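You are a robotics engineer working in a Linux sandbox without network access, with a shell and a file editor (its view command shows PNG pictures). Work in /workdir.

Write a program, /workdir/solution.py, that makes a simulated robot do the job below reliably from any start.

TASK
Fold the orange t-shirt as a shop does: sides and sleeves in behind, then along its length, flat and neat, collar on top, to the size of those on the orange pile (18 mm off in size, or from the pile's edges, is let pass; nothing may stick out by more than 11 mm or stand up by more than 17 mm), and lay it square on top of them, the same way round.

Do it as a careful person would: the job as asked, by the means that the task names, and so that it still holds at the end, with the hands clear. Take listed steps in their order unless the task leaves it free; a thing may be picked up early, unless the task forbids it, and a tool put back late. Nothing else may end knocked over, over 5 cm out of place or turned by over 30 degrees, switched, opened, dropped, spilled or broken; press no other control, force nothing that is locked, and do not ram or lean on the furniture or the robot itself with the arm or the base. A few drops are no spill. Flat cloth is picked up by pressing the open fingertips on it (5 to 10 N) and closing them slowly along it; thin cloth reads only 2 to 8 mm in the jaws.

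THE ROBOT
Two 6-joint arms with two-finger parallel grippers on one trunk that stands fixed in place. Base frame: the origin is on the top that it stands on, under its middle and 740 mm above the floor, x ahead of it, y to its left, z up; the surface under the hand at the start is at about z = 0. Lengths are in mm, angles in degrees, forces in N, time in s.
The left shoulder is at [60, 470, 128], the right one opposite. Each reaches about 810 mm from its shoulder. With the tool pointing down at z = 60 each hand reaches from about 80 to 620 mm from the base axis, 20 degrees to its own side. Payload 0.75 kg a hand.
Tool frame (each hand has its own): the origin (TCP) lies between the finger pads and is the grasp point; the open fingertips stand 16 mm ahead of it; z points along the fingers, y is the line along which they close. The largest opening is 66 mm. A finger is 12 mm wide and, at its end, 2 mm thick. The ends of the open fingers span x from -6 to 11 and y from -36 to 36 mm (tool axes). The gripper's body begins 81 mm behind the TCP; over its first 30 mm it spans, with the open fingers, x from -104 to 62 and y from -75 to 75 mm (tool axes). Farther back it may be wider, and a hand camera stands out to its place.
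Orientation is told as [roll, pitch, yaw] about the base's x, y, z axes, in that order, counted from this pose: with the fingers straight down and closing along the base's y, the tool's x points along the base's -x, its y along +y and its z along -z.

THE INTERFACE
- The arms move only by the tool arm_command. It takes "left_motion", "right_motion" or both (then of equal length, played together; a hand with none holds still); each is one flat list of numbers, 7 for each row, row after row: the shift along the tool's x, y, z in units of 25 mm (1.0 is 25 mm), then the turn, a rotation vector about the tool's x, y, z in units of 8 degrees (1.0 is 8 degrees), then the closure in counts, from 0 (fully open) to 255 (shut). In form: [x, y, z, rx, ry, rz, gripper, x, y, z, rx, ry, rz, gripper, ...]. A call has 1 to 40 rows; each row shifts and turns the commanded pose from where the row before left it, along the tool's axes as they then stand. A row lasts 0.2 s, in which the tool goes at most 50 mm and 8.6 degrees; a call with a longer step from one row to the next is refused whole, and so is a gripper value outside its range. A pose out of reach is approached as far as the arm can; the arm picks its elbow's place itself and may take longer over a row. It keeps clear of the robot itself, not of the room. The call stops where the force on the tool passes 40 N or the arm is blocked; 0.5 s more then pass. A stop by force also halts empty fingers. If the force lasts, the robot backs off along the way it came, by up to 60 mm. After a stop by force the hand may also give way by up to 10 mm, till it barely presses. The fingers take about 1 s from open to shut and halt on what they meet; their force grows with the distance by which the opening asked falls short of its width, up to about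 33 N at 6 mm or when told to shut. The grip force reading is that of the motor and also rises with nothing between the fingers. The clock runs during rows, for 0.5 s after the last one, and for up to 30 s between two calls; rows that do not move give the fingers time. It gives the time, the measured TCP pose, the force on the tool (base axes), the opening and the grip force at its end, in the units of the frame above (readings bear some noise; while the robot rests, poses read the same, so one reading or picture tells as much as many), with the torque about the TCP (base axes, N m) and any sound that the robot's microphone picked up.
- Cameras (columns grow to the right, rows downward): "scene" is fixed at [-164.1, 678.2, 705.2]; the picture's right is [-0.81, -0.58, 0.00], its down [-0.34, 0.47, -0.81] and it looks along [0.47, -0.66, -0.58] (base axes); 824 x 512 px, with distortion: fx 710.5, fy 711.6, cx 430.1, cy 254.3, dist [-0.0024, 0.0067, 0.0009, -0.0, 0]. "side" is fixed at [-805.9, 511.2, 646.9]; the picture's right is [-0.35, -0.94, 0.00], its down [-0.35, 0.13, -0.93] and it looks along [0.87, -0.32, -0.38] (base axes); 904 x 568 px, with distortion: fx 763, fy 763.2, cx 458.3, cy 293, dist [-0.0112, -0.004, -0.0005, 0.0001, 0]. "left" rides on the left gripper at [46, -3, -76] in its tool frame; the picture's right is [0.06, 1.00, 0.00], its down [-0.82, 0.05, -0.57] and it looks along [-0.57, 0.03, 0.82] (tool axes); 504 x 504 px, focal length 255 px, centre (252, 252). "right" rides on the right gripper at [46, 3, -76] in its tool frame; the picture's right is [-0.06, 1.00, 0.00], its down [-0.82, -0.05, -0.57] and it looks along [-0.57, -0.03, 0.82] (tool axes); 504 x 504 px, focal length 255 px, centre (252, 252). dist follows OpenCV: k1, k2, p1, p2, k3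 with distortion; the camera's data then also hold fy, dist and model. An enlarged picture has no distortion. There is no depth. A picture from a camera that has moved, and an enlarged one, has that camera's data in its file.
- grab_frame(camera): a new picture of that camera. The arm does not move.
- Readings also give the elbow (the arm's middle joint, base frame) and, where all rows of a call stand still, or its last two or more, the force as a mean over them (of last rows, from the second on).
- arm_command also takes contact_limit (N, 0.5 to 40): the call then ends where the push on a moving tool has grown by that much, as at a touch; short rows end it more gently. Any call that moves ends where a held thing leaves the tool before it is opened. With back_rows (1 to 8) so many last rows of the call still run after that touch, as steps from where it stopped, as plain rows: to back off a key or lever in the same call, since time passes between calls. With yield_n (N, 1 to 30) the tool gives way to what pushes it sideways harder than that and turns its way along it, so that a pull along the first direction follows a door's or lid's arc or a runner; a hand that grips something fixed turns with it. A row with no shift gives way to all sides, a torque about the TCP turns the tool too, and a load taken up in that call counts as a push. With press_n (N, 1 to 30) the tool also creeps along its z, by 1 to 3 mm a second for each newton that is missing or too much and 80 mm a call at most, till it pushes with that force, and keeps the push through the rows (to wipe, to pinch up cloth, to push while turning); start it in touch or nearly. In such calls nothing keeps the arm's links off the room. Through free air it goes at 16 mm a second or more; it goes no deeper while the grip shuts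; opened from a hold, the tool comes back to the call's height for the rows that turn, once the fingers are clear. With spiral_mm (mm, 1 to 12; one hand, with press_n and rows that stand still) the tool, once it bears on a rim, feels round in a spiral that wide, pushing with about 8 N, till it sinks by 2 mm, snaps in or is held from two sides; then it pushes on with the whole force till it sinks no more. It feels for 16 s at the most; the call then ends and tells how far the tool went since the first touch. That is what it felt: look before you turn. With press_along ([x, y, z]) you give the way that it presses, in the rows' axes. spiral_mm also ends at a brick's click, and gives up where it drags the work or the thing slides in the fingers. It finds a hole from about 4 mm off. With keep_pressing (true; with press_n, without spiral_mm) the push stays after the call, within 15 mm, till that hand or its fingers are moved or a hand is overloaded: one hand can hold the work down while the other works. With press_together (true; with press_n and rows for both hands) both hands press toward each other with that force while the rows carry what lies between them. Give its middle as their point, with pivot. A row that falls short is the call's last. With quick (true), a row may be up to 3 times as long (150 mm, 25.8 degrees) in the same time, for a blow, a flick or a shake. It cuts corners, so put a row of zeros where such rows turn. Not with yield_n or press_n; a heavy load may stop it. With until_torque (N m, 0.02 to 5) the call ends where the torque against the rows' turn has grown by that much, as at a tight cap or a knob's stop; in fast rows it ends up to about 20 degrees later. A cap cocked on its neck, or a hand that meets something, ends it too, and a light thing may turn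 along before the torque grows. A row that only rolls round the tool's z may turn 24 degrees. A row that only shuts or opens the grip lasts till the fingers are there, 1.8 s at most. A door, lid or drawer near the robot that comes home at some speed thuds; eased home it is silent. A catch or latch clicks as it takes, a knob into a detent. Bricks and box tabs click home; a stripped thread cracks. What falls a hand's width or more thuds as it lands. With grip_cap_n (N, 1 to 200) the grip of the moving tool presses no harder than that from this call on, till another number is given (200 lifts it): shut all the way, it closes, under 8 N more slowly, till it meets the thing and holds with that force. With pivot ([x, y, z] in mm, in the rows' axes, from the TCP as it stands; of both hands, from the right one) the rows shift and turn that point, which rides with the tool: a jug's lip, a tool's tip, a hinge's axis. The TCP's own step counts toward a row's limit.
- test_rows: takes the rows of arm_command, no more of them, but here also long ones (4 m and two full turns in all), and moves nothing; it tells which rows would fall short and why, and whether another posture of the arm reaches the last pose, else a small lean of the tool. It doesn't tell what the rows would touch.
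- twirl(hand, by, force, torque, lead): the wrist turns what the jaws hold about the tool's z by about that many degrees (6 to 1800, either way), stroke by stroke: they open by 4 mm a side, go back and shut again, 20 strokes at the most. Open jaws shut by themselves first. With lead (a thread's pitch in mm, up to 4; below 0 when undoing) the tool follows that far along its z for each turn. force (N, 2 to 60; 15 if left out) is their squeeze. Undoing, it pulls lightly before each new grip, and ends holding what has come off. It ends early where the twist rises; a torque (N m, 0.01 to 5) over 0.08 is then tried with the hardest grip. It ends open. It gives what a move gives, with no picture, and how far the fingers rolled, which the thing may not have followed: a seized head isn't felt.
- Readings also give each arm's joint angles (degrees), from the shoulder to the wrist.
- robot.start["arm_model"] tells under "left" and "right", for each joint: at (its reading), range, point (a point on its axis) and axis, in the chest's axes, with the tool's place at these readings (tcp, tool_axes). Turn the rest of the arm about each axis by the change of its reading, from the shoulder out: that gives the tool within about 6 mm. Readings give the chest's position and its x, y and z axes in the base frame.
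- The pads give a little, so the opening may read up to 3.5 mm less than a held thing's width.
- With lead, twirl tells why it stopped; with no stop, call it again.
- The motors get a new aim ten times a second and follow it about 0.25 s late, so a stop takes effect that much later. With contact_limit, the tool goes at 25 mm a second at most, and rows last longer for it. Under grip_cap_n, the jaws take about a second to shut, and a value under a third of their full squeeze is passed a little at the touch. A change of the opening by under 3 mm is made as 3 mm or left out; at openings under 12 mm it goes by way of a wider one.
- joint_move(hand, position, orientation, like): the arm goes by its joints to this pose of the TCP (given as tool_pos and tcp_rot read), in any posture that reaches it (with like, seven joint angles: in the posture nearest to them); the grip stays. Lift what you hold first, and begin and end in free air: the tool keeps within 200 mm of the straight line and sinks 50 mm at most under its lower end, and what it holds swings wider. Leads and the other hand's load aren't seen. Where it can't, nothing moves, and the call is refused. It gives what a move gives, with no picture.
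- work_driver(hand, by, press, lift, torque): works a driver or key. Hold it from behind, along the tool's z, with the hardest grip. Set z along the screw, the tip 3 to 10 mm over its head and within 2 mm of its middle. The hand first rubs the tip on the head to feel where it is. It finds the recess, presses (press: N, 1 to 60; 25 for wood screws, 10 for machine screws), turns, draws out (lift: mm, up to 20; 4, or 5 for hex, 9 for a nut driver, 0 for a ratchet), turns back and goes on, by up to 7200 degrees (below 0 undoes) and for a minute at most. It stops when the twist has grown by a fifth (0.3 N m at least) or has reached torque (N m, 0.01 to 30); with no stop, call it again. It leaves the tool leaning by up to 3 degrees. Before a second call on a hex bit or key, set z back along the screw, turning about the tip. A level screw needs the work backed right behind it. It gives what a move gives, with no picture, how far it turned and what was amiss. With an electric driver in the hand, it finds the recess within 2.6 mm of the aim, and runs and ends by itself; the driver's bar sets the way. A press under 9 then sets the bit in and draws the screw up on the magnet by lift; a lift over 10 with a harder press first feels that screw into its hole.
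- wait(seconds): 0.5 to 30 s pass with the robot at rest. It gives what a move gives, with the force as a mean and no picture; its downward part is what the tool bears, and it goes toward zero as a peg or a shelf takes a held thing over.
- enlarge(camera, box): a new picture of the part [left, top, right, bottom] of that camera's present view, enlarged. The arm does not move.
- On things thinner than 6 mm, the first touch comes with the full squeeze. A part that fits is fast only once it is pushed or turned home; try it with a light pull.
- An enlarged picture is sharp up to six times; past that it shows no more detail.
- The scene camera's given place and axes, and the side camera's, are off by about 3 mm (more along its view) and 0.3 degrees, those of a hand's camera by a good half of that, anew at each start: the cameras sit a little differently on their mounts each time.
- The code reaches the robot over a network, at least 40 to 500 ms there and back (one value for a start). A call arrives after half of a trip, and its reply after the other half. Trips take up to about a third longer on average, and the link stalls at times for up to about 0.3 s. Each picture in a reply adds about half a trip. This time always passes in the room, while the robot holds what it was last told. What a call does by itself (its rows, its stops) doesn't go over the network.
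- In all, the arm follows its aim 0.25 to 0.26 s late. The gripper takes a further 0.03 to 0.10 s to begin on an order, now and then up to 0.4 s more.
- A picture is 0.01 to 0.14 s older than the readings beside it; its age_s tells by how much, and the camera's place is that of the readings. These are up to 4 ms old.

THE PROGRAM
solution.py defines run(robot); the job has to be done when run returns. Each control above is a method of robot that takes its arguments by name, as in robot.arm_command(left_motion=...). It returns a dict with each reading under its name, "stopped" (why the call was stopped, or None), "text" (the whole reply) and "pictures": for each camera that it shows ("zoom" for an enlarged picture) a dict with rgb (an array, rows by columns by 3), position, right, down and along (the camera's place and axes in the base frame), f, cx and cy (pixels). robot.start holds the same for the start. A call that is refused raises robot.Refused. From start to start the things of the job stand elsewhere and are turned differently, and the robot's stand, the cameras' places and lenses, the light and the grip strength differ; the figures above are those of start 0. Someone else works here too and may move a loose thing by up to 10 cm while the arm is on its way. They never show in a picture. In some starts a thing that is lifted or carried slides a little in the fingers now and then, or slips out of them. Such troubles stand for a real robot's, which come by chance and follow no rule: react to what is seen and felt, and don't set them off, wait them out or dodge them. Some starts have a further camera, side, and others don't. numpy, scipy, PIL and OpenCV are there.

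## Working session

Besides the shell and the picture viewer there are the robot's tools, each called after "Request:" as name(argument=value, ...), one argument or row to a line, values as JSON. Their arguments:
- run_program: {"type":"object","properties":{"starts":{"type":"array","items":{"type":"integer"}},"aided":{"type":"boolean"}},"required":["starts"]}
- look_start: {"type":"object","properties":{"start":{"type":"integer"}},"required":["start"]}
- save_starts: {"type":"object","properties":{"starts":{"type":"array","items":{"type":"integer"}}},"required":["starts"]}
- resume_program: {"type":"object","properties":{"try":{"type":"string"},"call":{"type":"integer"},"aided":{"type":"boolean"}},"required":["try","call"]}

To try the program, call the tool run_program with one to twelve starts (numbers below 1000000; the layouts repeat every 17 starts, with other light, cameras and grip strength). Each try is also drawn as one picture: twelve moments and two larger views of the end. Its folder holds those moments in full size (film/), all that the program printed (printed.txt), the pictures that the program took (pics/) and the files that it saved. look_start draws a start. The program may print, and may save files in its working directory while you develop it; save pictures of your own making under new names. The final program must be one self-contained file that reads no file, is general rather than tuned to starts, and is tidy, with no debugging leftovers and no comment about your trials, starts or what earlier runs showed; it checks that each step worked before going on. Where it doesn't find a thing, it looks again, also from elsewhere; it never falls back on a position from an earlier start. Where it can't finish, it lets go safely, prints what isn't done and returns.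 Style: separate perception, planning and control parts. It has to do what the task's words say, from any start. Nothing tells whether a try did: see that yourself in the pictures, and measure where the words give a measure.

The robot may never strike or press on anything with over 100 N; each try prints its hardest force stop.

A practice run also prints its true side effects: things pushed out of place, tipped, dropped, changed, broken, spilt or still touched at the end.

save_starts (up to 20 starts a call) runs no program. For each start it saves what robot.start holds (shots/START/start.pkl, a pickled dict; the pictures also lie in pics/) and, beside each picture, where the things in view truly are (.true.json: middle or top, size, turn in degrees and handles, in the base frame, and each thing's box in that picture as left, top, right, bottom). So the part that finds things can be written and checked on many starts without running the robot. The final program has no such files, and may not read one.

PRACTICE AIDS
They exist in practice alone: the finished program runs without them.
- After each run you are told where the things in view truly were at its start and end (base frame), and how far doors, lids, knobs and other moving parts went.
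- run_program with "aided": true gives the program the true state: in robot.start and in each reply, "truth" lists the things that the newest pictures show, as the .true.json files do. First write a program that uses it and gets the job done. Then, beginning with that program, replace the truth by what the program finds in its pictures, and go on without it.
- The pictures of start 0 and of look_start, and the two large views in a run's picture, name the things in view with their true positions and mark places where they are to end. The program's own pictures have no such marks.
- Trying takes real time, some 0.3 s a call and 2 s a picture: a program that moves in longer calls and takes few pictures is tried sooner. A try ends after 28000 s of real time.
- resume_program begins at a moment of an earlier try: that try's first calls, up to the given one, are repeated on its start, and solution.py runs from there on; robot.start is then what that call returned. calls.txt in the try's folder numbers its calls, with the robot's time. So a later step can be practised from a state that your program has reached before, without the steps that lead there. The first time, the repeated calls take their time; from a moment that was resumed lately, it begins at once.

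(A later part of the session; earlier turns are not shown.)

```bash
cd /workdir; cat src/52_routes.py src/55_site.py src/57_moves.py
```

```text
# =============================================================================
# Planning: where to hold the shirt, and the fingertips' routes
# =============================================================================

OPENING = 33.0                               # of the fingers, for a pinch
PACKET_LENGTH, PACKET_WIDTH = 244.0, 215.0   # a folded shirt, as on the pile
PILE_HEIGHT = 42.0
SIDE_ALLOWANCE = 9.0                         # a fold comes to lie so far outside the pinches that made it
TAUT = 4.0                                   # each hand draws so much outward to keep the cloth between them straight


@dataclass(frozen=True, eq=False)
class Hold:
    """Two places in the pattern by which the shirt is taken up, and how it is laid down from them."""
    grips: np.ndarray
    way: np.ndarray                          # the direction in which the hands draw it out
    depth: float                             # how far it hangs down
    closing: float                           # the fingers close along this bearing in the pattern ...
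    leeway: float                            # ... give or take so much


def pair(along, across):
    return np.array([(along, across), (along, -across)])


CREASE = PACKET_WIDTH / 2 - SIDE_ALLOWANCE
BY_SLEEVES = Hold(pair(111.0, 236.0), np.array([1.0, 0.0]), 353.0, 0.0, 75.0)
BY_HEM = Hold(pair(-221.0, 153.0), np.array([-1.0, 0.0]), 463.0, 0.0, 30.0)
BY_SIDE = {side: Hold(mirrored([(203.0, CREASE), (-230.0, CREASE)], side), np.array([0.0, side]),
                      SLEEVE_TIP[1] + CREASE, 90.0, 15.0) for side in (1, -1)}
BY_WAIST = Hold(pair(-5.0, 58.0), np.array([-1.0, 0.0]), 247.0, 0.0, 15.0)
FLAP_DEPTH = SLEEVE_TIP[1] - CREASE


@dataclass
class Grasp:
    """Where a hold's grips lie on the table, and the bearing along which the fingers close there."""
    hold: Hold
    points: np.ndarray
    closing: float

    def pinches(self, hand):
        """The pinches for both hands, when `hand` takes the first grip."""
        return {who: Pinch(point, self.closing, self.hold.leeway) for who, point in zip((hand, OTHER[hand]), self.points)}

    def tips(self, hand):
        return dict(zip((hand, OTHER[hand]), self.points))

    def turned_over(self):
        return replace(self, points=self.points[::-1])


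def grasp_at(top, hold, frame, places):
    closing = bearing(frame.ahead) + hold.closing
    return Grasp(hold, np.array([fingers_fit(top, place, closing, OPENING) for place in places]), closing)


def spreading_grasps(seen):
    """The grasps that bring the shirt nearer to lying flat with its front up."""
    grasps = []
    if seen.hem:
        along, across = BY_HEM.grips[0]
        hem = grasp_at(seen.top, BY_HEM, seen.hem, seen.hem.point(*pair(along, across + seen.hem.width / 2 - HEM_CORNER[1]).T))
        grasps.append(hem if seen.face_up else hem.turned_over())
    tips = [seen.matcher.sleeve_tip(seen.collar, side) for side in (1, -1)] if seen.collar else [None]
    if all(tip is not None for tip in tips):
        inward = (BY_SLEEVES.grips - pair(*SLEEVE_TIP)) @ seen.collar.axes()
        sleeves = grasp_at(seen.top, BY_SLEEVES, seen.collar, tips + inward)
        grasps += [sleeves, sleeves.turned_over()]
    return grasps


def strip_to_be(seen):
    """The part of a flat shirt that is left when its sides are folded in."""
    collar, hem = seen.collar.point(NECK_POINT[0], 0.0), seen.hem.point(HEM_CORNER[0], 0.0)
    return Box((collar + hem) / 2, unit(collar - hem), SHIRT_LENGTH, PACKET_WIDTH)


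def side_grasp(top, strip, side, allowance):
    """The grasp along the crease that is still to be made on this side of a strip."""
    hold = BY_SIDE[side]
    across = side * (strip.width / 2 - allowance)
    hem, shoulder = cloth_ends(top, strip, across)
    return grasp_at(top, hold, strip, strip.point([shoulder - V['shoulder_in'], hem + V['hem_in']], [across, across]))


def waist_grasp(top, strip):
    return grasp_at(top, BY_WAIST, strip, strip.point(*pair(V['waist'], V['waist_w']).T))


def laying_routes(tips, ends, way, depth, run_up, floor=0.0, peel=None, lift=14, descent=10):
    """Routes that lift the cloth till it hangs free, then draw it along `way` while they lower it to `ends`.

    With `peel` the hands first rise to the full height while they go along that vector.
    Returns the routes, and how far the line between the hands has turned at each of their points.
    """
    hands, way = list(tips), at_height(way, 0.0)
    first, last = np.array([tips[hand] for hand in hands]), np.array([ends[hand] for hand in hands])
    start, end = first.mean(0), last.mean(0)
    first_arm, last_arm = first[0] - start, last[0] - end
    top = at_height(end - way * (depth + run_up), floor + depth + V['clear'])
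    share = np.linspace(0.0, 1.0, lift + 1)
    if peel is None:
        rising = start + (top - start) * np.column_stack([share, share, np.sin(share * np.pi / 2)])
        turning = ease(share * 1.15)
    else:
        peeled = at_height(start[:2] + peel, depth)
        rising = np.vstack([np.linspace(start, peeled, lift // 2 + 1),
                            peeled + (top - peeled) * np.column_stack([share, share, ease(2.5 * share)])[2::2]])
        turning = np.r_[np.zeros(lift // 2 + 1), ease(share[2::2])]
    middle = np.vstack([rising, np.linspace(top, end, descent + 1)[1:]])
    facing = SIDE[hands[0]] * 90.0
    turn_by = (wrap(bearing(last_arm) - facing) - wrap(bearing(first_arm) - facing)) * (len(hands) - 1)
    turns = np.r_[turning, np.ones(descent)] * turn_by
    settled = ease(np.arange(len(middle)) / 5.0)
    length = norm(first_arm[:2]) + settled * (norm(last_arm[:2]) - norm(first_arm[:2]))
    arms = at_height(heading(bearing(first_arm) + turns) * length[:, None], first_arm[2] + settled * (last_arm[2] - first_arm[2]))
    return {hand: middle + sign * arms for hand, sign in zip(hands, (1, -1))}, turns


def tucking_routes(tips, way, count=8):
    """Routes that lift a crease till the flap beyond it hangs free, and lay it back with the flap underneath."""
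    middle, routes = np.mean(list(tips.values()), 0), {}
    for hand, tip in tips.items():
        taut = tip + TAUT * unit(tip - middle)
        top = taut + at_height(-way * V['tuck_in'], V['tuck_up'])
        routes[hand] = np.vstack([np.linspace(tip, top, count + 1), np.linspace(top, taut + at_height(way * V['tuck_out'], V['side_z']), count + 1)[1:]])
    return routes


# =============================================================================
# Planning: where to lay the cloth
# =============================================================================

class Reach:
    """How hard a place is for a hand: about the lean in degrees that it takes at the table, over 60 if it's too far."""
    HEIGHTS = np.arange(10.0, 611.0, 120.0)
    CLOSING_STEP = 15.0

    def __init__(self):
        self.grid = Grid((-200.0, -700.0), (900.0, 700.0), 20.0)
        self.strain = np.array([self._layer(z) for z in self.HEIGHTS])
        self.pinching = np.array([self._pinch_layer(closing) for closing in np.arange(0.0, 180.0, self.CLOSING_STEP)])

    def _pinch_layer(self, closing):
        lean, spin = (part.ravel() for part in np.meshgrid(np.arange(-52.5, 53.0, 7.5), [closing - 90.0, closing + 90.0]))
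        points, cost = at_height(self.grid.points(), 0.0), np.full(self.grid.shape, np.inf)
        near = (norm(points - SHOULDER["left"]) < 800) & (points[..., 0] > 0)
        cost[near] = pinch_cost("left", points[near][:, None], spin, lean).min(1)
        return np.minimum(cost, 60.0 + 0.3 * ndimage.distance_transform_edt(np.isinf(cost)) * self.grid.step)

    def pinch(self, hand, points, closing, leeway):
        """The cost of pinches at these points that close along these bearings, give or take `leeway`."""
        column, row = np.moveaxis(self.grid.to_pixels(points[..., :2] * [1, SIDE[hand]]), -1, 0)
        costs = []
        for off in np.arange(-leeway, leeway + 1.0, self.CLOSING_STEP):
            layer = np.round(SIDE[hand] * (closing + off) / self.CLOSING_STEP) % len(self.pinching)
            costs.append(ndimage.map_coordinates(self.pinching, [layer, row, column], order=1, mode="nearest") + (off / 30.0) ** 2)
        return np.min(costs, 0)

    def _layer(self, z):
        tips = at_height(self.grid.points(), z)
        outward = bearing(tips - SHOULDER["left"])
        most = np.interp(z, [10.0, 250.0, 450.0], [60.0, 95.0, 115.0])
        strain = np.full(self.grid.shape, np.nan)
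        for lean, aside in itertools.product(np.linspace(0.0, most, 13), (0, -35, 35, -70, 70, 180)):
            todo = np.isnan(strain) & (norm(tips - SHOULDER["left"]) < 830)
            axes = leaned(heading(outward[todo] + aside) * lean, outward[todo])
            tcp = tips[todo] - TIP * axes[..., 2]
            able = joint_slack(inverse("left", tcp, axes) * [1, 1, 1, 1, 1, 0]) > 1.5
            able[able] = clearance(tcp[able], axes[able]) > 6
            strain[todo] = np.where(able, lean * 60.0 / most, np.nan)
        beyond = ndimage.distance_transform_edt(np.isnan(strain)) * self.grid.step
        return np.where(np.isnan(strain), 58.0 + 0.5 * beyond, strain)

    def __call__(self, hand, points):
        column, row = np.moveaxis(self.grid.to_pixels(points[..., :2] * [1, SIDE[hand]]), -1, 0)
        level = (points[..., 2] - self.HEIGHTS[0]) / (self.HEIGHTS[1] - self.HEIGHTS[0])
        return ndimage.map_coordinates(self.strain, [level, row, column], order=1, mode="nearest")


def crossed_arms(line):
    """A cost for the bearing from the right hand to the left one."""
    return (np.maximum(np.abs(wrap(line - 90.0)) - 70.0, 0) / 15.0) ** 2


class Placements:
    """Many ways to lay a frame on the table, to be costed all at once."""

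    def __init__(self, reach, centres, angles):
        self.reach = reach
        self.centre, self.angle = np.repeat(centres, len(angles), 0), np.tile(angles, len(centres))
        self.ahead = heading(self.angle)

    def points(self, local):
        """Points given as (along, across, height), for every placement."""
        along, across, height = np.asarray(local, float).T
        flat = self.centre[:, None] + along[:, None] * self.ahead[:, None] + across[:, None] * left_of(self.ahead)[:, None]
        return at_height(flat, height)

    def best(self, cost):
        index = cost.argmin()
        return shirt_frame(self.centre[index], self.angle[index]), cost[index]

    def nearest(self, frame):
        return (norm(self.centre - frame.centre) + 200.0 * norm(self.ahead - frame.ahead)).argmin()

    def strain(self, hand, local):
        """The cost of reaching all of these points."""
        need = self.reach(hand, self.points(local)).max(1)
        return (need / 40.0) ** 4 + (np.maximum(need - 52.0, 0) / 3.0) ** 2

    def crossing(self, hand, grips):
        """The cost of crossed arms when `hand` has the first of two grips."""
        return crossed_arms(self.angle + bearing(SIDE[hand] * (grips[0] - grips[1])))

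    def drawing(self, hand, grips, way, depth, floor=0.0):
        """The cost of drawing out cloth along `way` that `hand` holds at the first grip, the other hand at the second."""
        return self.crossing(hand, grips) + sum(
            self.strain(who, [(*(grip - way * part * depth), floor + 20 + part * depth) for part in (0, 0.5, 1)]) / 2
            for who, grip in zip((hand, OTHER[hand]), grips))


class Site:
    """The free part of the table, and the best places on it for each job."""

    def __init__(self, table, pile, reach):
        self.table, self.pile, self.reach = table, pile, reach
        self.grid = Grid((-400.0, -800.0), (1100.0, 800.0), 10.0)
        points = self.grid.points()
        self.to_edge = depth_inside(table, points)
        self.to_stand = np.min([norm(points) - 48.0] + [norm(points - SHOULDER[hand][:2]) - 110.0 for hand in HANDS], 0)
        self.to_things = np.minimum(self.to_stand, -depth_inside(pile.corners(), points))
        self.placements = Placements(reach, np.mgrid[130:620:16.0, -320:321:16.0].reshape(2, -1).T, np.arange(0.0, 360.0, 7.5))
        self.on_left = "left" if pile.ahead[0] > 0 else "right"      # the hand that has the shirt's left over the pile

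    def above(self, place, gap):
        """The point this far above whatever lies at a place."""
        on_pile = depth_inside(self.pile.corners(30.0), place) > 0
        return at_height(place, gap + on_pile * (PILE_HEIGHT + 6.0))

    def crowding(self, points, from_things, from_edge):
        """A cost for points that are nearer than this to things or to the table's edge."""
        near = np.maximum(from_things - self.grid.sample(self.to_things, points), 0).max(-1)
        over = np.maximum(from_edge - self.grid.sample(self.to_edge, points), 0).max(-1)
        return (near / 15.0) ** 2 + (over / 15.0) ** 2

    def cloth_cost(self, along=(-np.inf, np.inf), across=(-np.inf, np.inf), from_things=18.0):
        """The cost of crowding the part of the flat shirt that lies within these limits."""
        cloth = np.vstack([PATTERN.points[::10], PATTERN_POLYGON, 0.7 * PATTERN.points[::16], 0.3 * PATTERN.points[::48]])
        cloth = np.clip(cloth, *np.array([along, across]).T)
        return self.crowding(self.placements.points(at_height(cloth, 0.0)), from_things, -5.0)

    @cache
    def taking_cost(self, hold, hand):
        """How ill each placement suits this hold, with `hand` at its first grip."""
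        cost = self.placements.crossing(hand, hold.grips)
        for who, grip in zip((hand, OTHER[hand]), hold.grips):
            points = self.placements.points([at_height(grip, 0.0)])
            cost = cost + self.reach.pinch(who, points[:, 0], self.placements.angle + hold.closing, hold.leeway)
            cost = cost + self.crowding(points, 45.0, 35.0)
        return cost

    @cache
    def laying_cost(self, hold, hand):
        """How ill each placement suits laying the shirt there by this hold, and the steps that follow."""
        cost = self.placements.drawing(hand, hold.grips, hold.way, hold.depth + 20.0)
        if hold is BY_SLEEVES:
            onward = [self.taking_cost(BY_HEM, who) for who in HANDS]
            return cost + self.cloth_cost(along=(-np.inf, 150.0)) + np.min(onward, 0)
        if hold is BY_HEM:
            onward = [self.taking_cost(side, who) + np.minimum(self.tucking_cost(side, who), self.relaying_cost(side, who))
                      for side in BY_SIDE.values() for who in HANDS]
            return cost + 1.5 * self.cloth_cost(across=(-235.0, 235.0)) + np.min(onward, 0)
        return cost + self.finishing_cost(hold)

    def relaying_cost(self, hold, hand):
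        """The cost of folding the first side in by laying the whole shirt elsewhere."""
        return self.laying_cost(hold, hand).min() + V['relay']

    @cache
    def tucking_cost(self, hold, hand):
        """The cost of folding the first side in where the shirt lies."""
        return self.placements.drawing(hand, hold.grips, hold.way, FLAP_DEPTH) + self.finishing_cost(hold)

    @cache
    def finishing_cost(self, first):
        """How ill each placement suits the steps after the fold that this hold makes."""
        side = int(first.way[1])
        second = BY_SIDE[-side]
        tucking = [self.taking_cost(second, hand) + self.placements.drawing(hand, second.grips, second.way, FLAP_DEPTH) for hand in HANDS]
        across = sorted((side * PACKET_WIDTH / 2, -side * 235.0))
        return 2.0 * self.cloth_cost(across=across) + np.min(tucking, 0) + self.strip_cost()

    @cache
    def strip_cost(self):
        """How ill each placement suits the last fold, with the pile moved beside it."""
        places = self.placements
        cost = self.taking_cost(BY_WAIST, self.on_left) + 2.0 * self.cloth_cost(across=(-PACKET_WIDTH / 2, PACKET_WIDTH / 2))
        cost = cost + places.drawing(self.on_left, BY_WAIST.grips, BY_WAIST.way / 2, BY_WAIST.depth)
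        cost = cost + (wrap(places.angle - bearing(self.pile.ahead)) / 60.0) ** 2
        good = np.argsort(cost)[:2500]
        strips = Box(places.centre[good, None], places.ahead[good, None], SHIRT_LENGTH + 20.0, PACKET_WIDTH + 20.0)
        staging = np.full(len(cost), 200.0)
        staging[good] = self.staging_costs(strips).min(1)
        return cost + staging

    @cache
    def stagings(self):
        """The best places for the pile to have the shirt laid on it with both hands: middles and costs."""
        pile = self.pile
        shifts = np.mgrid[-420:421:15.0, -420:421:15.0].reshape(2, -1).T
        places = Placements(self.reach, pile.point(*shifts.T), [bearing(pile.ahead)])
        grips = pair(-PACKET_LENGTH / 2 + 15.0, BY_WAIST.grips[0, 1])
        cost = 2.0 * places.drawing(self.on_left, grips, BY_WAIST.way, BY_WAIST.depth + 30.0, PILE_HEIGHT)
        cost += np.abs(shifts).sum(1) / 120.0 + 1.5 * (norm(shifts) > 0) + np.minimum(np.abs(shifts).min(1) / 50.0, 1.0)
        rim = places.points(at_height(pile.local(pile.covering()), 0.0))[..., :2]
        room = np.minimum(self.grid.sample(self.to_stand, rim) - 15.0, self.grid.sample(self.to_edge, rim) - 10.0).min(1)
        cost += (np.minimum(room - min(room[norm(shifts).argmin()], 0.0), 0.0) / 8.0) ** 2
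        best = np.argsort(cost)[:300]
        return places.centre[best], cost[best]

    def staging_costs(self, strip):
        """The costs of those places when the pile has to get there past a strip."""
        centres, cost = self.stagings()
        room = np.min([strip.gap(replace(self.pile, centre=centres + part * (self.pile.centre - centres))) for part in (0, 0.3, 0.6)], 0)
        return cost + (np.maximum(20.0 - room, 0) / 6.0) ** 2

    def staging(self, strip):
        return replace(self.pile, centre=self.stagings()[0][self.staging_costs(strip).argmin()])

    def grasp_cost(self, grasp, hand):
        cost = sum(pinch.cost(who) for who, pinch in grasp.pinches(hand).items())
        return cost + crossed_arms(bearing(SIDE[hand] * (grasp.points[0] - grasp.points[1]))) + self.crowding(grasp.points, 25.0, 15.0)

    def for_shaking_out(self, span, depth=350.0):
        """Where to lay cloth held at two far corners: their middle and the way to draw it."""
        places, half = self.placements, span / 2
        cloth = [(0, across, 0) for across in np.linspace(-half, half, 7)]
        cloth += [(-part * depth, across * half, 0) for part in (0.35, 0.7, 1.0) for across in np.linspace(-1, 1, 5) * (1.05 - 0.45 * part)]
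        cost = self.crowding(places.points(cloth), 10.0, 0.0) / 4
        cost += self.crowding(places.points([(-0.85 * depth, across, 0) for across in (-170, 0, 170)]), 40.0, 35.0) / 2
        cost += np.min([places.strain(hand, [(-10, half, 10), (-300, 130, 10)]) + places.strain(OTHER[hand], [(-10, -half, 10), (-300, -130, 10)])
                        + places.drawing(hand, pair(0.0, half), np.array([1.0, 0.0]), depth) for hand in HANDS], 0)
        return places.best(cost)[0]

    def for_drawing_out(self, hand, length=560.0):
        """Where to draw out cloth that hangs from one hand: the place of its tail and the way to go."""
        places, run = self.placements, length - 70.0
        cost = places.strain(hand, [(0, 0, length + 30), (run / 2, 0, length / 2), (run, 0, 80)]) / 2
        cost += places.strain(OTHER[hand], [(-20, 0, 10), (60, 60, 10), (60, -60, 10), (140, 0, 10)]) * 3
        cost += self.crowding(places.points([(along, 0, 0) for along in (0, 80, 160)]), 110.0, 100.0) / 6
        cost += self.crowding(places.points([(along, 0, 0) for along in np.linspace(200, run, 5)]), 50.0, 60.0) / 40
        cost += 2.0 * (1 - SIDE[hand] * places.ahead[:, 1]) ** 2
        return places.best(cost)[0]


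# =============================================================================
# Planning: whole moves
# =============================================================================

def end_lean(way, degrees, count, over=7):
    """The tilts wished for along a route at whose end the fingers point back along the cloth."""
    return -np.outer(ease((np.arange(count) - (count - 1.0 - over)) / (over - 1.0)), degrees * way)


def plan_lay(grasp, hand, middle, ahead, kind, floor=0.0, peels=(None,)):
    """Paths that take the shirt up and draw it out till the hands are either side of `middle`; None if the arms can't."""
    hold, axes = grasp.hold, np.array([ahead, left_of(ahead)])
    span, line = norm(grasp.points[0] - grasp.points[1]), hold.grips[0] - hold.grips[1]
    arm = unit(line) @ axes * (span / 2 + V[kind + '_taut'] + (hold is BY_HEM) * np.clip(norm(line) - span, 0.0, 16.0) / 2)
    ends = {hand: at_height(middle + arm, floor + V[kind + '_z']), OTHER[hand]: at_height(middle - arm, floor + V[kind + '_z'])}
    for run_up, peel in itertools.product((V[kind + '_run'], 15.0), peels):
        routes, turns = laying_routes(grasp.tips(hand), ends, hold.way @ axes, hold.depth, run_up, floor, peel)
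        paths, cost = plan_pinch_and_carry(grasp.pinches(hand), routes, turns, end_lean(hold.way @ axes, V[kind + '_lean'], len(turns)))
        trace("lay plan", kind, run_up, cost, turns[-1])
        if cost < AWKWARD:
            return paths
    return None


def plan_lay_in_frame(grasp, hand, goal):
    kind = 'sleeve' if grasp.hold is BY_SLEEVES else 'hem' if grasp.hold is BY_HEM else 'side'
    return plan_lay(grasp, hand, goal.point(*grasp.hold.grips.mean(0) - 6.0 * grasp.hold.way), goal.ahead, kind)


def plan_tuck(grasp, hand, strip):
    """Paths that fold a side in where the shirt lies; None if the arms can't."""
    way = grasp.hold.way @ strip.axes()
    routes = tucking_routes(grasp.tips(hand), way)
    paths, cost = plan_pinch_and_carry(grasp.pinches(hand), routes, 0.0, end_lean(way, V['side_lean'], len(routes[hand])))
    trace("tuck plan", cost)
    return paths if cost < AWKWARD else None


def plan_stacking(grasp, hand, strip, pile):
    """Paths that lift the strip by its waist and lay it, doubled, on the pile; None if the arms can't."""
    middle = pile.point(-PACKET_LENGTH / 2 + V['waist_end'], 0.0)
    peels = [part * BY_WAIST.depth * strip.ahead for part in (V['peel'], 0.4, 0.0)]
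    return plan_lay(grasp, hand, middle, pile.ahead, 'waist', PILE_HEIGHT, peels)


def sliding_path(tips, spins, leans):
    axes = leaned(heading(spins) * leans[:, None], spins)
    return Path(tips - TIP * axes[..., 2], axes)


def plan_drag(pile, goal, count=13):
    """The hand and the path that slide the pile to the goal under the open fingertips; None if there is no way."""
    shift, leans, best = goal.centre - pile.centre, np.arange(-45.0, 46.0, 3.75), (np.inf,)
    for hand, grip, spin in itertools.product(HANDS, np.mgrid[-70:71:35.0, -60:61:30.0].reshape(2, -1).T, np.arange(0.0, 360.0, 22.5)):
        tips = at_height(np.linspace(0.0, shift, count) + pile.point(*grip), PILE_HEIGHT - 1.0)
        costs = pinch_cost(hand, tips[:, None], np.full((count, len(leans)), spin), np.tile(leans, (count, 1)))
        lead = grip @ pile.axes() - 25.0 * unit(shift)
        cost = costs.min(1).max() + (dot(lead, unit(shift)) / 50.0) ** 2 + (dot(lead, left_of(unit(shift))) / 25.0) ** 2
        if cost < best[0]:
            lean = ndimage.gaussian_filter1d(leans[costs.argmin(1)], 1.0, mode="nearest")
            best = cost, hand, sliding_path(tips, np.full(count, spin), lean)
    trace("drag plan", best[0], pile.local(goal.centre))
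    return best[1:] or None


PUSH_HEIGHT, PUSH_GAP = 9.0, 30.0            # the fingertips come down to this height, this far from the pile's side


def pushing_track(pile, goal, way, count=17):
    """For a push on the side that faces away from `way`: the fingertips' places and bearings, and the pile's places."""
    run = dot(goal.centre - pile.centre, way)
    aside = np.clip(dot(goal.centre - pile.centre, left_of(way)), -0.2 * run, 0.2 * run)
    twist = np.clip(goal.offset_from(pile)[1], -0.3 * run, 0.3 * run)
    half = np.abs(pile.axes() @ way) @ [pile.length, pile.width] / 2
    off_middle = np.clip(-86.0 ** 2 * np.radians(twist) / run - half * aside / run, -50.0, 50.0)
    share = np.linspace(0.0, 1.0, count)
    centres, ways = pile.centre + np.outer(share, run * way + aside * left_of(way)), heading(bearing(way) + share * twist)
    tips = centres - (half + 6.0) * ways + off_middle * left_of(ways)
    return np.vstack([tips[0] - PUSH_GAP * way, tips]), bearing(np.vstack([way, ways])), np.vstack([centres[0], centres])


def plan_push(site, pile, goal):
    """The hand and the path of the push at the pile's foot that brings it nearest to the goal; None if there is none."""
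    best = (np.inf,)
    for way in np.vstack([pile.axes(), -pile.axes()]):
        if dot(goal.centre - pile.centre, way) < 12.0:
            continue
        tips, ways, centres = pushing_track(pile, goal, way)
        rims = centres[:, None] + pile.covering(25.0) - pile.centre
        room = np.minimum(site.grid.sample(site.to_stand, rims), site.grid.sample(site.to_edge, rims) + 25.0).min(1)
        for hand, flip, lean in itertools.product(HANDS, (1, -1), (22.0, 30.0, 40.0, 50.0)):
            spins, leans = ways + 90.0 * (1 - flip), np.full(len(ways), flip * lean)
            costs = pinch_cost(hand, at_height(tips, 0.0), spins, leans) - (lean / 25.0) ** 2
            count = np.argmax(np.r_[(costs > 5.0) | (room < min(room[0], 3.0)), True])
            left = norm(goal.centre - centres[count - 1])
            cost = left / 12.0 + costs[:count].max(initial=0.0) + abs(lean - 28.0) / 15.0
            if count > 2 and left < norm(goal.centre - pile.centre) - 6.0 and cost < best[0]:
                best = cost, hand, sliding_path(at_height(tips, PUSH_HEIGHT)[:count], spins[:count], leans[:count]), centres[count - 1]
    trace("push plan", best[0], *best[1:2], pile.local(goal.centre), *[pile.local(c) for c in best[3:]])
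    return best[1:] or None
```

```bash
cd /workdir; cat src/40_shirt.py src/45_folded.py; cat dev/sim/robot.py dev/sim/job.py
```

```text
# =============================================================================
# Perception: the shirt's shape
# =============================================================================

# One half of the flat shirt, as (along, across) from its middle; `along` runs towards the collar.
HEM_CORNER, ARMPIT, CUFF = np.array([-242.0, 168.0]), np.array([34.0, 168.0]), np.array([24.0, 207.0])
SLEEVE_TIP, SHOULDER_END, NECK_POINT = np.array([116.0, 265.0]), np.array([194.0, 149.0]), np.array([242.0, 56.0])
HALF_PATTERN = np.array([HEM_CORNER, ARMPIT, CUFF, SLEEVE_TIP, SHOULDER_END, NECK_POINT, (231.0, 32.0), (227.0, 10.0)])
DISC_ALONG = 115.0
SHIRT_LENGTH = NECK_POINT[0] - HEM_CORNER[0]


def both_halves(half):
    """A closed, anticlockwise polygon from its left half, given from the hem up."""
    return np.vstack([half * [1, -1], half[::-1]])


def mirrored(point, side):
    return np.asarray(point) * [1, side]


class Outline:
    """Evenly spaced points round an anticlockwise polygon, with their outward normals."""
    STEP = 4.0

    def __init__(self, polygon):
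        ring = np.vstack([polygon, polygon[:1]])
        self.points = resample(ring, max(int(norm(np.diff(ring, axis=0)).sum() / self.STEP), 12))[:-1]
        self.normals = -left_of(unit(np.roll(self.points, -2, 0) - np.roll(self.points, 2, 0)))

    @classmethod
    def of(cls, top, mask=None):
        """The outline of the cloth in a top view; `real` tells where its edge was seen."""
        mask = top.mask if mask is None else mask
        contour = max(cv2.findContours(mask.astype(np.uint8), cv2.RETR_EXTERNAL, cv2.CHAIN_APPROX_NONE)[0], key=len)
        polygon = ndimage.gaussian_filter1d(top.grid.to_table(contour[:, 0]), 1.0, axis=0, mode="wrap")
        outline = cls(polygon if cv2.contourArea(polygon.astype(np.float32), True) > 0 else polygon[::-1])
        outline.points += outline.normals * top.grid.step / 2
        outline.real = top.grid.sample(top.seen, outline.points + 7 * outline.normals) > 0.5
        return outline

    def sharpness(self, reach=24.0):
        """By how many degrees the outline turns round each point, and the direction in which that corner points."""
        steps = int(reach / self.STEP)
        before = unit(self.points - np.roll(self.points, steps, 0))
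        after = unit(np.roll(self.points, -steps, 0) - self.points)
        return wrap(bearing(after) - bearing(before)), -left_of(unit(before + after))


PATTERN_POLYGON = both_halves(HALF_PATTERN)
PATTERN = Outline(PATTERN_POLYGON)
_along, _across = PATTERN.points.T
PARTS = {"whole": np.ones(len(_along), bool), "collar": (_along > SHOULDER_END[0]) & (np.abs(_across) < 130)}
for _side in (1, -1):
    PARTS["half", _side] = _side * _across > -NECK_POINT[1] - 5
    PARTS["shoulder", _side] = PARTS["half", _side] & (_along > CUFF[0] - 1)


class PatternMatcher:
    """Lays the pattern of the flat shirt, or a part of it, on an outline."""

    def __init__(self, top):
        self.outline = Outline.of(top)
        self.points, self.normals = self.outline.points[self.outline.real], self.outline.normals[self.outline.real]
        self.tree = cKDTree(np.hstack([self.points, 22.0 * self.normals]))

    def nearest(self, frame, part):
        """For the pattern's points: their places, the outline's like points, and how far off these are."""
        places, normals = frame.point(*PATTERN.points[part].T), PATTERN.normals[part] @ frame.axes()
        distance, index = self.tree.query(np.hstack([places, 22.0 * normals]))
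        return places, index, distance

    def support(self, frame, part, tolerance=9.0):
        """The share of a part of the pattern that the outline follows."""
        return np.mean(self.nearest(frame, PARTS[part])[2] < tolerance)

    def refine(self, frame, part):
        for scale in (14, 10, 8, 6, 5, 5):
            places, index, distance = self.nearest(frame, PARTS[part])
            weight = 1 / (1 + (distance / scale) ** 2)
            normals, lever = self.normals[index], left_of(places - frame.centre) / 200.0
            slopes = np.column_stack([normals, np.sum(normals * lever, 1)]) * weight[:, None]
            misses = np.sum((self.points[index] - places) * normals, 1) * weight
            step = np.linalg.solve(slopes.T @ slopes + 0.05 * np.eye(3), slopes.T @ misses)
            frame = shirt_frame(frame.centre + step[:2], bearing(frame.ahead) + np.degrees(step[2] / 200.0))
        return frame

    def guesses(self, part, count=10):
        """Places of the pattern that many pairs of like edges vote for."""
        model, facing = PATTERN.points[PARTS[part]][::2], bearing(PATTERN.normals[PARTS[part]][::2])
        middle = model.mean(0)
        grid = Grid(self.points.min(0) - 300, self.points.max(0) + 300, 8.0)
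        peaks = []
        for angle in np.arange(0.0, 360.0, 4.0):
            axes = shirt_frame(np.zeros(2), angle).axes()
            seen, known = np.nonzero(np.abs(wrap(bearing(self.normals)[:, None] - facing - angle)) < 14)
            column, row = np.round(grid.to_pixels(self.points[seen] - (model[known] - middle) @ axes)).astype(int).T
            keep = (np.minimum(row, column) >= 0) & (row < grid.shape[0]) & (column < grid.shape[1])
            votes = np.bincount(row[keep] * grid.shape[1] + column[keep], minlength=np.prod(grid.shape))
            votes = cv2.GaussianBlur(votes.reshape(grid.shape).astype(np.float32), (0, 0), 0.9)
            best = np.unravel_index(votes.argmax(), grid.shape)
            peaks.append((votes[best], shirt_frame(grid.to_table(best[::-1]) - middle @ axes, angle)))
        chosen = []
        for _, frame in sorted(peaks, key=lambda peak: -peak[0]):
            if all(frame.ahead @ other.ahead < 0.985 for other in chosen):
                chosen.append(frame)
        return chosen[:count]

    def fit(self, part):
        """The place of the shirt that suits a part of its pattern best."""
        frames = [self.refine(frame, part) for frame in self.guesses(part)]
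        return max(frames, key=lambda frame: self.support(frame, part) + 0.5 * self.support(frame, "whole"))

    def sleeve_tip(self, frame, side):
        """The end of a sleeve on the outline, whether it lies flat or crumpled; None if it is missing."""
        offsets = frame.local(self.points) * [1, side] - SLEEVE_TIP
        near = (norm(offsets) < 125.0) & (offsets[:, 0] > -75.0)
        if not near.any():
            return None
        return self.points[near][(offsets[near] @ [0.1, 1.0] - 0.2 * norm(offsets[near])).argmax()]


def shirt_frame(centre, angle):
    return Box(centre, heading(angle), SHIRT_LENGTH, 2 * HEM_CORNER[1])


def fingers_fit(top, wanted, closing, opening, reach=45.0):
    """The place nearest to the wanted one where both open fingertips come down on the cloth."""
    depth = ndimage.distance_transform_edt(top.mask) * top.grid.step - top.grid.step / 2
    offsets = np.mgrid[-reach:reach + 1:1.5, -reach:reach + 1:1.5].reshape(2, -1).T
    along = heading(closing)
    ends = np.array([way * opening / 2 * along + aside * left_of(along) for way in (1, -1) for aside in (-5.0, 5.0)])
    inside = top.grid.sample(depth, wanted + offsets[:, None] + ends).min(1)
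    return at_height(wanted + offsets[(norm(offsets) + 12.0 * np.maximum(2.5 - inside, 0)).argmin()], 0.0)


def find_collar(matcher):
    """The shirt's frame as its collar or a shoulder shows it, and whether the collar lies flat; None in a heap."""
    needs = {"collar": (8.0, 0.85), ("shoulder", 1): (10.0, 0.78), ("shoulder", -1): (10.0, 0.78)}
    best = 0.0, None, False
    for anchor in PARTS:
        frame = matcher.fit(anchor)
        own = {part: matcher.refine(frame, part) for part in needs}
        flat = [part for part, (tolerance, share) in needs.items() if matcher.support(own[part], part, tolerance) > share]
        if flat:
            frame = own[flat[0]]
            score = matcher.support(frame, "whole", 16.0) + 0.1 * len(flat)
            if score > best[0] and np.mean(depth_inside(frame.corners(110.0), matcher.points) > 0) > 0.97:
                best = score, frame, "collar" in flat
    return best[1:]


def find_hems(outline):
    """Frames for the straight edges between two square corners that could be the hem, the likeliest first."""
    points, count = outline.points, len(outline.points)
    sharp = outline.sharpness(32.0)[0]
    corners = np.nonzero((sharp > 48.0) & (sharp == ndimage.maximum_filter1d(sharp, 13, mode="wrap")) & outline.real)[0]
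    found = []
    for first, last in itertools.permutations(corners, 2):
        width = norm(points[last] - points[first])
        if 255.0 < width < 352.0:
            ahead = left_of(unit(points[last] - points[first]))
            frame = Box((points[first] + points[last]) / 2 - HEM_CORNER[0] * ahead, ahead, SHIRT_LENGTH, width)
            edge = frame.local(points[(first + np.arange((last - first) % count)) % count])[:, 0] - HEM_CORNER[0]
            sides = np.array([points[(first - 28) % count] - points[first], points[(last + 28) % count] - points[last]])
            slant = np.abs(wrap(bearing(sides) - bearing(ahead))).max()
            if np.abs(edge).max() < 26.0 and slant < 30.0 and frame.local(points)[:, 0].max() > 45.0:
                found.append((np.abs(edge).mean() + slant / 3 + abs(width - 2 * HEM_CORNER[1]) / 6, frame))
    return [frame for _, frame in sorted(found, key=lambda option: option[0])]


def face_up(top, frame):
    """Whether the print shows where it would on a shirt that lies so with its front up."""
    printed = top.grid.morph(top.mask, cv2.MORPH_ERODE, 5) & ~top.orange
    offset = frame.local(top.grid.points()[printed]) - [DISC_ALONG, 0.0]
    on_disc = norm(offset) < DISC_RADIUS + 25
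    on_text = (np.abs(offset + [TEXT_BELOW_DISC, 0.0]) < np.array(TEXT_SIZE) / 2 + 14).all(1)
    return on_text.sum() * top.grid.step ** 2 > 300 and np.sum(on_disc | on_text) > 0.7 * len(offset)


class Sighting:
    """What a top view shows of the unfolded shirt: frames for its collar end and its hem, where these are found."""

    def __init__(self, top):
        self.top, self.matcher = top, PatternMatcher(top)
        self.collar, collar_flat = find_collar(self.matcher)
        hems = [hem for hem in find_hems(self.matcher.outline) if self.collar is None or self.agree(hem, 90.0, 35.0)]
        self.hem = hems[0] if hems else None
        self.face_up = any(face_up(top, frame) for frame in (self.hem, self.collar) if frame)
        self.flat = bool(collar_flat and self.hem and self.agree(self.hem, 45.0, 14.0) and self.hem.width > V['flat_hem'])

    def agree(self, hem, distance, angle):
        return (np.abs(hem.offset_from(self.collar)) < [distance, angle]).all()


# =============================================================================
# Perception: the shirt while it is being folded
# =============================================================================

def straight_edge(outline, frame, side):
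    """The line that the outline follows along one side of a frame: offset, slope, and how far it strays; None if unseen."""
    along, across = (frame.local(outline.points) * [1, side]).T
    on_edge = outline.real & (side * outline.normals @ left_of(frame.ahead) > 0.7) & (along > -215) & (along < 190) & (across > 30)
    if on_edge.sum() < 50:
        return None
    along, across, weight = along[on_edge], across[on_edge], np.ones(on_edge.sum())
    for _ in range(5):
        slope, offset = np.polyfit(along, across, 1, w=weight)
        misses = across - offset - slope * along
        weight = 1 / np.sqrt(1 + (misses / 3.0) ** 2)
    return offset, slope, np.percentile(np.abs(misses), 97)


def cloth_ends(top, frame, across):
    """How far along a frame the cloth begins and ends, at this distance from its middle line."""
    along = np.arange(-320.0, 321.0)
    covered = top.grid.sample(top.mask, frame.point(along[:, None], across + np.linspace(-10.0, 10.0, 5))).mean(1) > 0.5
    return along[covered][[0, -1]] if covered.any() else np.zeros(2)


def centred(top, strip):
    """The strip, with the length and the middle that the cloth has from its hem to its neck points."""
    hem, neck = np.mean([cloth_ends(top, strip, side * NECK_POINT[1]) for side in (1, -1)], 0) + [0.0, 3.0]
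    return replace(strip, centre=strip.point((hem + neck) / 2, 0.0), length=neck - hem)


def print_offset(top, frame):
    """How far the printed disc is from where it belongs in a frame, in the frame's axes; None if it isn't seen whole."""
    near = norm(top.grid.points() - frame.point(DISC_ALONG, 0.0)) < 130.0
    disc, score = find_disc(top.rgb * near[..., None], top.grid)
    return frame.local(disc) - [DISC_ALONG, 0.0] if score > 0.5 else None


def measure_half_folded(top, expected, side, width):
    """The strip of this width that begins at the crease of a shirt with one side folded in; None if that fold is amiss."""
    crease = straight_edge(Outline.of(top), expected, side)
    if crease is None:
        return None
    offset, slope, strays = crease
    angle = bearing(expected.ahead) + side * np.degrees(np.arctan(slope))
    strip = centred(top, Box(expected.point(0.0, side * (offset - width / 2)), heading(angle), SHIRT_LENGTH, width))
    disc = print_offset(top, strip)
    hem, shoulder = cloth_ends(top, strip, -side * width / 2)
    trace("half", offset, np.degrees(slope), strays, strip.length, disc, hem, shoulder)
    if disc is None or norm(disc) > V['disc_tol'] or strays > V['stray_tol'] or abs(strip.length - SHIRT_LENGTH) > 35.0 or shoulder - hem < 415.0:
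        return None
    return strip


def measure_strip(top, expected):
    """The strip that is left with both sides folded in; None if it isn't straight, even and of the right size."""
    outline = Outline.of(top)
    edges = [straight_edge(outline, expected, side) for side in (1, -1)]
    if None in edges:
        return None
    (left, left_slope, left_strays), (right, right_slope, right_strays) = edges
    angle = bearing(expected.ahead) + np.degrees(np.arctan((left_slope - right_slope) / 2))
    strip = centred(top, Box(expected.point(0.0, (left - right) / 2), heading(angle), SHIRT_LENGTH, left + right))
    taper = abs(left_slope + right_slope) * SHIRT_LENGTH / 2
    disc = print_offset(top, strip)
    trace("strip", strip.length, strip.width, taper, left_strays, right_strays, disc)
    if (disc is None or norm(disc) > V['disc_tol'] or max(left_strays, right_strays) > V['stray_tol']
            or abs(strip.length - SHIRT_LENGTH) > 35.0 or abs(strip.width - expected.width) + taper > V['width_tol']):
        return None
    return strip
exec(open('/workdir/dev/sim/cloth.py').read())
WORLDS=pickle.load(open('/workdir/dev/worlds.pkl','rb'))
class SimRobot:
    class Refused(Exception): pass
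    def __init__(s,layout,cloth,offsets=None,start=None,slop=0.,seed=0):
        s.start=dict(start or pickle.load(open(f'/workdir/shots/{layout}/start.pkl','rb'))); s.c=cloth; s.table,pc,pa,s.heap=WORLDS[layout]
        s.c.pile=Box(np.array(pc,float),heading(pa) if np.ndim(pa)==0 else np.array(pa,float),244.,215.); s.home=copy.deepcopy(s.c.pile)
        s.c.fixed=[s.c.solid((0,0,0),np.eye(3),(46,46,90),44.,0.4),s.c.solid((-60,0,370),turn(1,-11.),(18,18,400),15.,0.4)]+[s.c.solid((40,k*470,0),np.eye(3),(110,100,45),40.,0.4) for k in(1,-1)]
        s.P={h:read_pose(s.start,h) for h in HANDS}; s.cal=Calibration(s.start); s.t=0; s.gap={h:66. for h in HANDS}; s.off=offsets or {h:np.zeros(6) for h in HANDS}
        s.force={h:0. for h in HANDS}; s.up={h:0. for h in HANDS}; s.awake=0; s.notes=[]; s.rng=np.random.default_rng(seed); s.slop={h:s.rng.normal(0,slop,3)*[1,1,0] for h in HANDS}; s.under={}
        s.start['pictures']={k:s.picture(k) for k in s.start['pictures']}; s.start['truth']=s.truth(); s.pile_way=[]
    def warn(s,*a):
        t=' '.join(str(np.round(x).tolist()) if isinstance(x,(np.ndarray,float)) else str(x) for x in a)
        if not s.notes or s.notes[-1][0]!=a[0]: print('   !',round(s.t),t)
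        s.notes.append(a)
    def truth(s):
        X=s.c.X; at=lambda p:X[norm(s.c.P-p).argmin()].round().tolist()
        return [dict(name='orange t-shirt',own_corners=[at(p) for p in((-242,168),(-242,-168),(116,265),(116,-265))],neck=at((227,0)),lies_open=0,top_z=round(X[:,2].max())),
                dict(name='folded orange t-shirt',centre=np.r_[s.c.pile.centre,31].round().tolist(),yaw=round(float(bearing(s.c.pile.ahead))-90))]
    def reading(s,stopped=None):
        o=dict(stopped=stopped,text='',time_s=round(s.t,1),pictures={},truth=s.truth())
        for h,(p,A) in s.P.items():
            o[h+'_tool_pos']=(p+s.up[h]*UP).round(1).tolist(); o[h+'_tcp_rot']=Rotation.from_matrix(A@TOOL_DOWN).as_euler('xyz',degrees=True).tolist(); o[h+'_wrist_force']=[0,0,s.force[h]]
            o[h+'_finger_gap']=max(s.gap[h],2.6*s.c.grips[h]['n'] if h in s.c.grips else 0)
        return o
    def wait(s,seconds): s.t+=seconds; return s.reading()
    def arm_command(s,**k):
        lim=3 if k.get('quick') else 1; paths={}; want={}; c=s.c
        for h in HANDS:
            if h+'_motion' not in k: continue
            R=np.array(k[h+'_motion']).reshape(-1,7); assert len(R)<=40; L=[s.P[h]]
            for r in R:
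                if norm(r[:3])*25>50*lim or norm(r[3:6])*8>8.6*lim: raise s.Refused(f'step {r}')
                p,A=L[-1]; L.append((p+A@r[:3]*25,A@from_rotvec(r[3:6]*8)))
            s.P[h]=L[-1]; P=straight_path(*L); q=inverse(h,P.tcp,P.axes)
            if joint_slack(q).min()<-4: s.warn('slack',h,q[joint_slack(q).argmin()])
            P=Path(*forward(h,q+s.off[h])); rows=len(R)
            if clearance(P.tcp,P.axes).min()<-3: s.warn('clearance',h,P.tcp[clearance(P.tcp,P.axes).argmin()],clearance(P.tcp,P.axes).min())
            ix=np.r_[np.linspace(0,rows,20*rows+1),[rows]*40]; P=P.at(ndimage.uniform_filter1d(np.r_[[0]*25,ix],21,mode='nearest')[14:-11])
            tip=P.tcp+TIP*P.axes[...,2]+s.slop[h]; tip=ndimage.uniform_filter1d(tip,15,axis=0,mode='nearest'); paths[h]=Path(tip,P.axes)
            want[h]=66*(1-R[np.minimum(ix.astype(int),rows-1),6]/255)
        sp={h:arm_spheres(h,paths[h].tcp[::10]-TIP*paths[h].axes[::10,:,2],paths[h].axes[::10]) if h in paths else arm_spheres(h,*s.P[h]) for h in HANDS}
        if arms_gap(*sp.values()).min()<-8: s.warn('arms touch',arms_gap(*sp.values()).min())
        for i in range(len(ix)):
            targets=[]
            for h,P in paths.items():
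                tip,A=P.tcp[i].copy(),P.axes[i]; old=s.gap[h]; s.gap[h]+=np.clip(want[h][i]-old,-0.7,0.7); floor=-99
                if tip[2]<75:
                    floor=2.+abs(A[2,1])*s.gap[h]/2; inpile=depth_inside(c.pile.corners(),tip)
                    if tip[2]>30 and inpile>0 or s.up[h]>0 and inpile>0 and tip[2]+s.up[h]>30: floor+=41
                    elif tip[2]<39: s.push(tip,A,s.gap[h])
                s.up[h]=max(floor-tip[2],0); s.force[h]=s.up[h]*2.5; tip[2]+=s.up[h]
                if floor>40 and s.gap[h]>60 and i>0 and (s.force[h]>3 or k.get('press_n')):
                    s.move_pile(replace(c.pile,centre=c.pile.centre+0.93*(P.tcp[i]-P.tcp[i-1])[:2]))
                if s.force[h]>40: s.warn('force',h,tip,s.force[h])
                if h in c.grips:
                    c.pose[h]=tip,A; g=c.grips[h]; g['gap']=min(g['gap'],s.gap[h])
                    if s.gap[h]>g['gap']+5: del c.grips[h]; s.awake=100
                elif s.gap[h]<old and tip[2]<floor+5 and old>12: c.grab(h,tip,A,old); s.under.pop(h,0)
                elif s.force[h]>3 or (k.get('press_n') and h in s.under):
                    if h not in s.under:
                        idx=np.nonzero(np.min([norm(c.X[:,:2]-(tip+w*A[:,1]*s.gap[h]/2)[:2]) for w in(1,-1)],0)<8)[0]; loc=(c.X[idx]-tip)*[1,1,0]
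                        s.under[h]=[idx,loc@A,c.X[idx,2],0]
                    u=s.under[h]; u[3]=min(u[3]+0.08,1); Q=tip+u[1]@A.T; z=u[2]-(floor>30)*41; Q[:,2]=u[2]-u[3]*np.maximum(z-2-0.25*z,0)*(z<45); targets.append((u[0],Q))
                else: s.under.pop(h,0)
            targets+=[c.held(h) for h in c.grips]
            if targets: s.awake=max(s.awake,30)
            if s.awake>0:
                c.frame(targets); s.awake-=1
                if s.awake==0 and np.percentile(norm(c.v),98)>6 and i<len(ix)-1: s.awake=10
        s.t+=rows*0.2+0.8; return s.reading()
    def push(s,tip,A,gap):
        c=s.c
        for _ in range(3):
            for w in(1,-1):
                p=(tip+w*A[:,1]*(gap/2+1))[:2]; loc=c.pile.local(p); d=np.array([125.,110.5])-abs(loc); a=d.argmin()
                if d[a]>0:
                    n=-np.sign(loc[a])*c.pile.axes()[a]; r=p-c.pile.centre; m=left_of(r)@n/86.**2; lam=min(d[a],1.5)/(1+m*m*86**2); old=c.pile
                    s.move_pile(Box(old.centre+lam*n,heading(bearing(old.ahead)+np.degrees(lam*m)),244.,215.))
    def move_pile(s,new):
        c=s.c; old=c.pile; c.pile=new; on=(c.x[:,2]>39)&(depth_inside(old.corners(25),c.X)>0)&(c.w>0); c.x[on,:2]=c.pile.point(*old.local(c.X[on]).T)
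        if (depth_inside(new.corners(8),c.X[~on])>0).any(): s.awake=20
        if norm(new.local([0,0]).clip([-122,-107],[122,107])-new.local([0,0]))<44: s.warn('pile at post')
    def picture(s,cam):
        p=dict(s.start['pictures'][cam]); p.pop('dist',0)
        if cam in HANDS:
            tcp,A=s.P[cam]; pos,A=s.cal.camera_on_tool(cam,tcp+s.up[cam]*UP,A); p.update(position=pos,right=A[:,0],down=A[:,1],along=A[:,2])
        pos,A=told_pose(p); H,W=p['rgb'].shape[:2]; f=np.array([p['f'],p.get('fy',p['f'])]); mid=np.array([p['cx'],p['cy']])-0.5
        def project(P): L=(P-pos)@A; return np.column_stack([L[:,:2]/np.maximum(L[:,2:],1)*f+mid,np.where(L[:,2]>8,1/np.maximum(L[:,2],1),-1)])
        ray=at_height((np.stack(np.meshgrid(np.arange(0,W,4)+1.5,np.arange(0,H,4)+1.5),-1)-mid)/f,1.)@A.T; hit=pos-ray*pos[2]/np.minimum(ray[...,2:],-1e-3)
        g=np.where((depth_inside(s.table,hit)>0)[...,None],(150,146,140),(120,95,85)); g[(norm(hit[...,:2])<48)|(norm(abs(hit[...,:2])-[60,470])<100)]=35
        p['rgb']=render(s.c,project,(W,H),mark=False,ground=cv2.resize(g.astype('u1'),(W,H)))
        if cam in HANDS: p['rgb'][HAND_WINDOW==0]=30
        return p
    def grab_frame(s,camera): s.t+=0.5; return dict(pictures={camera:s.picture(camera)},truth=s.truth(),text='taken',stopped=None)
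# usage: job.py state layouts...   closed loop on the surrogate
exec(open('/workdir/dev/sim/robot.py').read()); exec(open('/workdir/dev/sim/lab.py').read().split('\n',1)[1]); import traceback
SRC=''.join(open(f).read() for f in sorted(glob.glob('/workdir/src/*.py')))+open('/workdir/dev/e6.py').read()
def initial(kind,n,kw):
    table,pc,pa,heap=WORLDS[n%17]; rng=np.random.default_rng(n); c=Cloth(**kw); heap=np.array(heap,float).reshape(-1,3).mean(0)
    if kind=='heap':
        c.place(shirt_frame(heap[:2],rng.uniform(0,360)),rng.random()<.5); p=c.X[rng.integers(c.inner)]*[1,1,0]
        c.pinch({'left':(p,down(0))}); c.move({'left':[p,at_height(heap,560.),at_height(heap+rng.normal(0,40,3),250.),at_height(heap+rng.normal(0,30,3),70.)]},450); c.release()
    return c
def go(job):
    kind,n,var=job; out=[]; ims=[]; G={}; exec(compile(SRC,'sol','exec'),G); G['calibrate']=lambda *a:1.0; t0=time.time()
    c=initial(kind,n,ENS[var.get('cloth',n%4)]); G['V']={**G['BASE'],**var}
    if kind!='heap':
        table,pc,pa,heap=WORLDS[n%17]; site=G['Site'](table,G['Pile'](np.array(pc,float),heading(pa) if np.ndim(pa)==0 else np.array(pa),244.,215.,41.),G['Reach']())
        c.place(site.placements.best(site.laying_cost(G['BY_HEM'],HANDS[n%2]))[0],kind=='up')
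    r=SimRobot(n%17,c,slop=1.5,seed=n); r.extra={}; r.warn=lambda *a:(out.append('! '+fmt(*a)) if not out[-1].startswith('! '+a[0]) else 0)
    def trace(*a):
        out.append(fmt(round(r.t),*a))
        if a[0] in('inspect','stacked'):
            X=c.X; mid=(X.min(0)+X.max(0))[:2]/2; final=a[0]=='stacked'
            ims.append(label(ortho(c,c.pile.centre if final else mid,340 if final else 680,170,bearing(c.pile.ahead) if final else 0),fmt(n,round(r.t),a[0] if final else a[1])))
            if final: out.append('RESULT '+fmt(box_of(c,c.pile),c.X[:,2].max()-41))
    if kind!='heap': G['find_pile_and_shirt']=lambda v:(c.pile.centre,c.X[::20,:2])
    G['trace']=trace; G['truth']=lambda:0; out.append('')
    try: j=G['Job'](r); j.run()
    except G['Trouble'] as t: out.append('GAVE UP '+str(t))
    except Exception: out.append('ERROR '+traceback.format_exc()[-700:])
    out.append('END '+fmt(r.t,'pile',*c.pile.offset_from(r.home),box_of(c,c.pile),'real',time.time()-t0)); open(f'/tmp/job{n}.txt','w').write('\n'.join(out)); pickle.dump(ims,open(f'/tmp/job{n}.pkl','wb'))
    print(n,*[o for o in out if o.startswith(('!','RES','GAVE','ERR','END')) or 'trouble' in o.split()[1:2]],sep=' | ',flush=True); return ims
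if __name__=='__main__':
    var=eval(os.environ.get('VAR','{}')); R=pmap(go,[(sys.argv[1],int(n),var) for n in sys.argv[2:]]); show(sum(R,[]),9)
```

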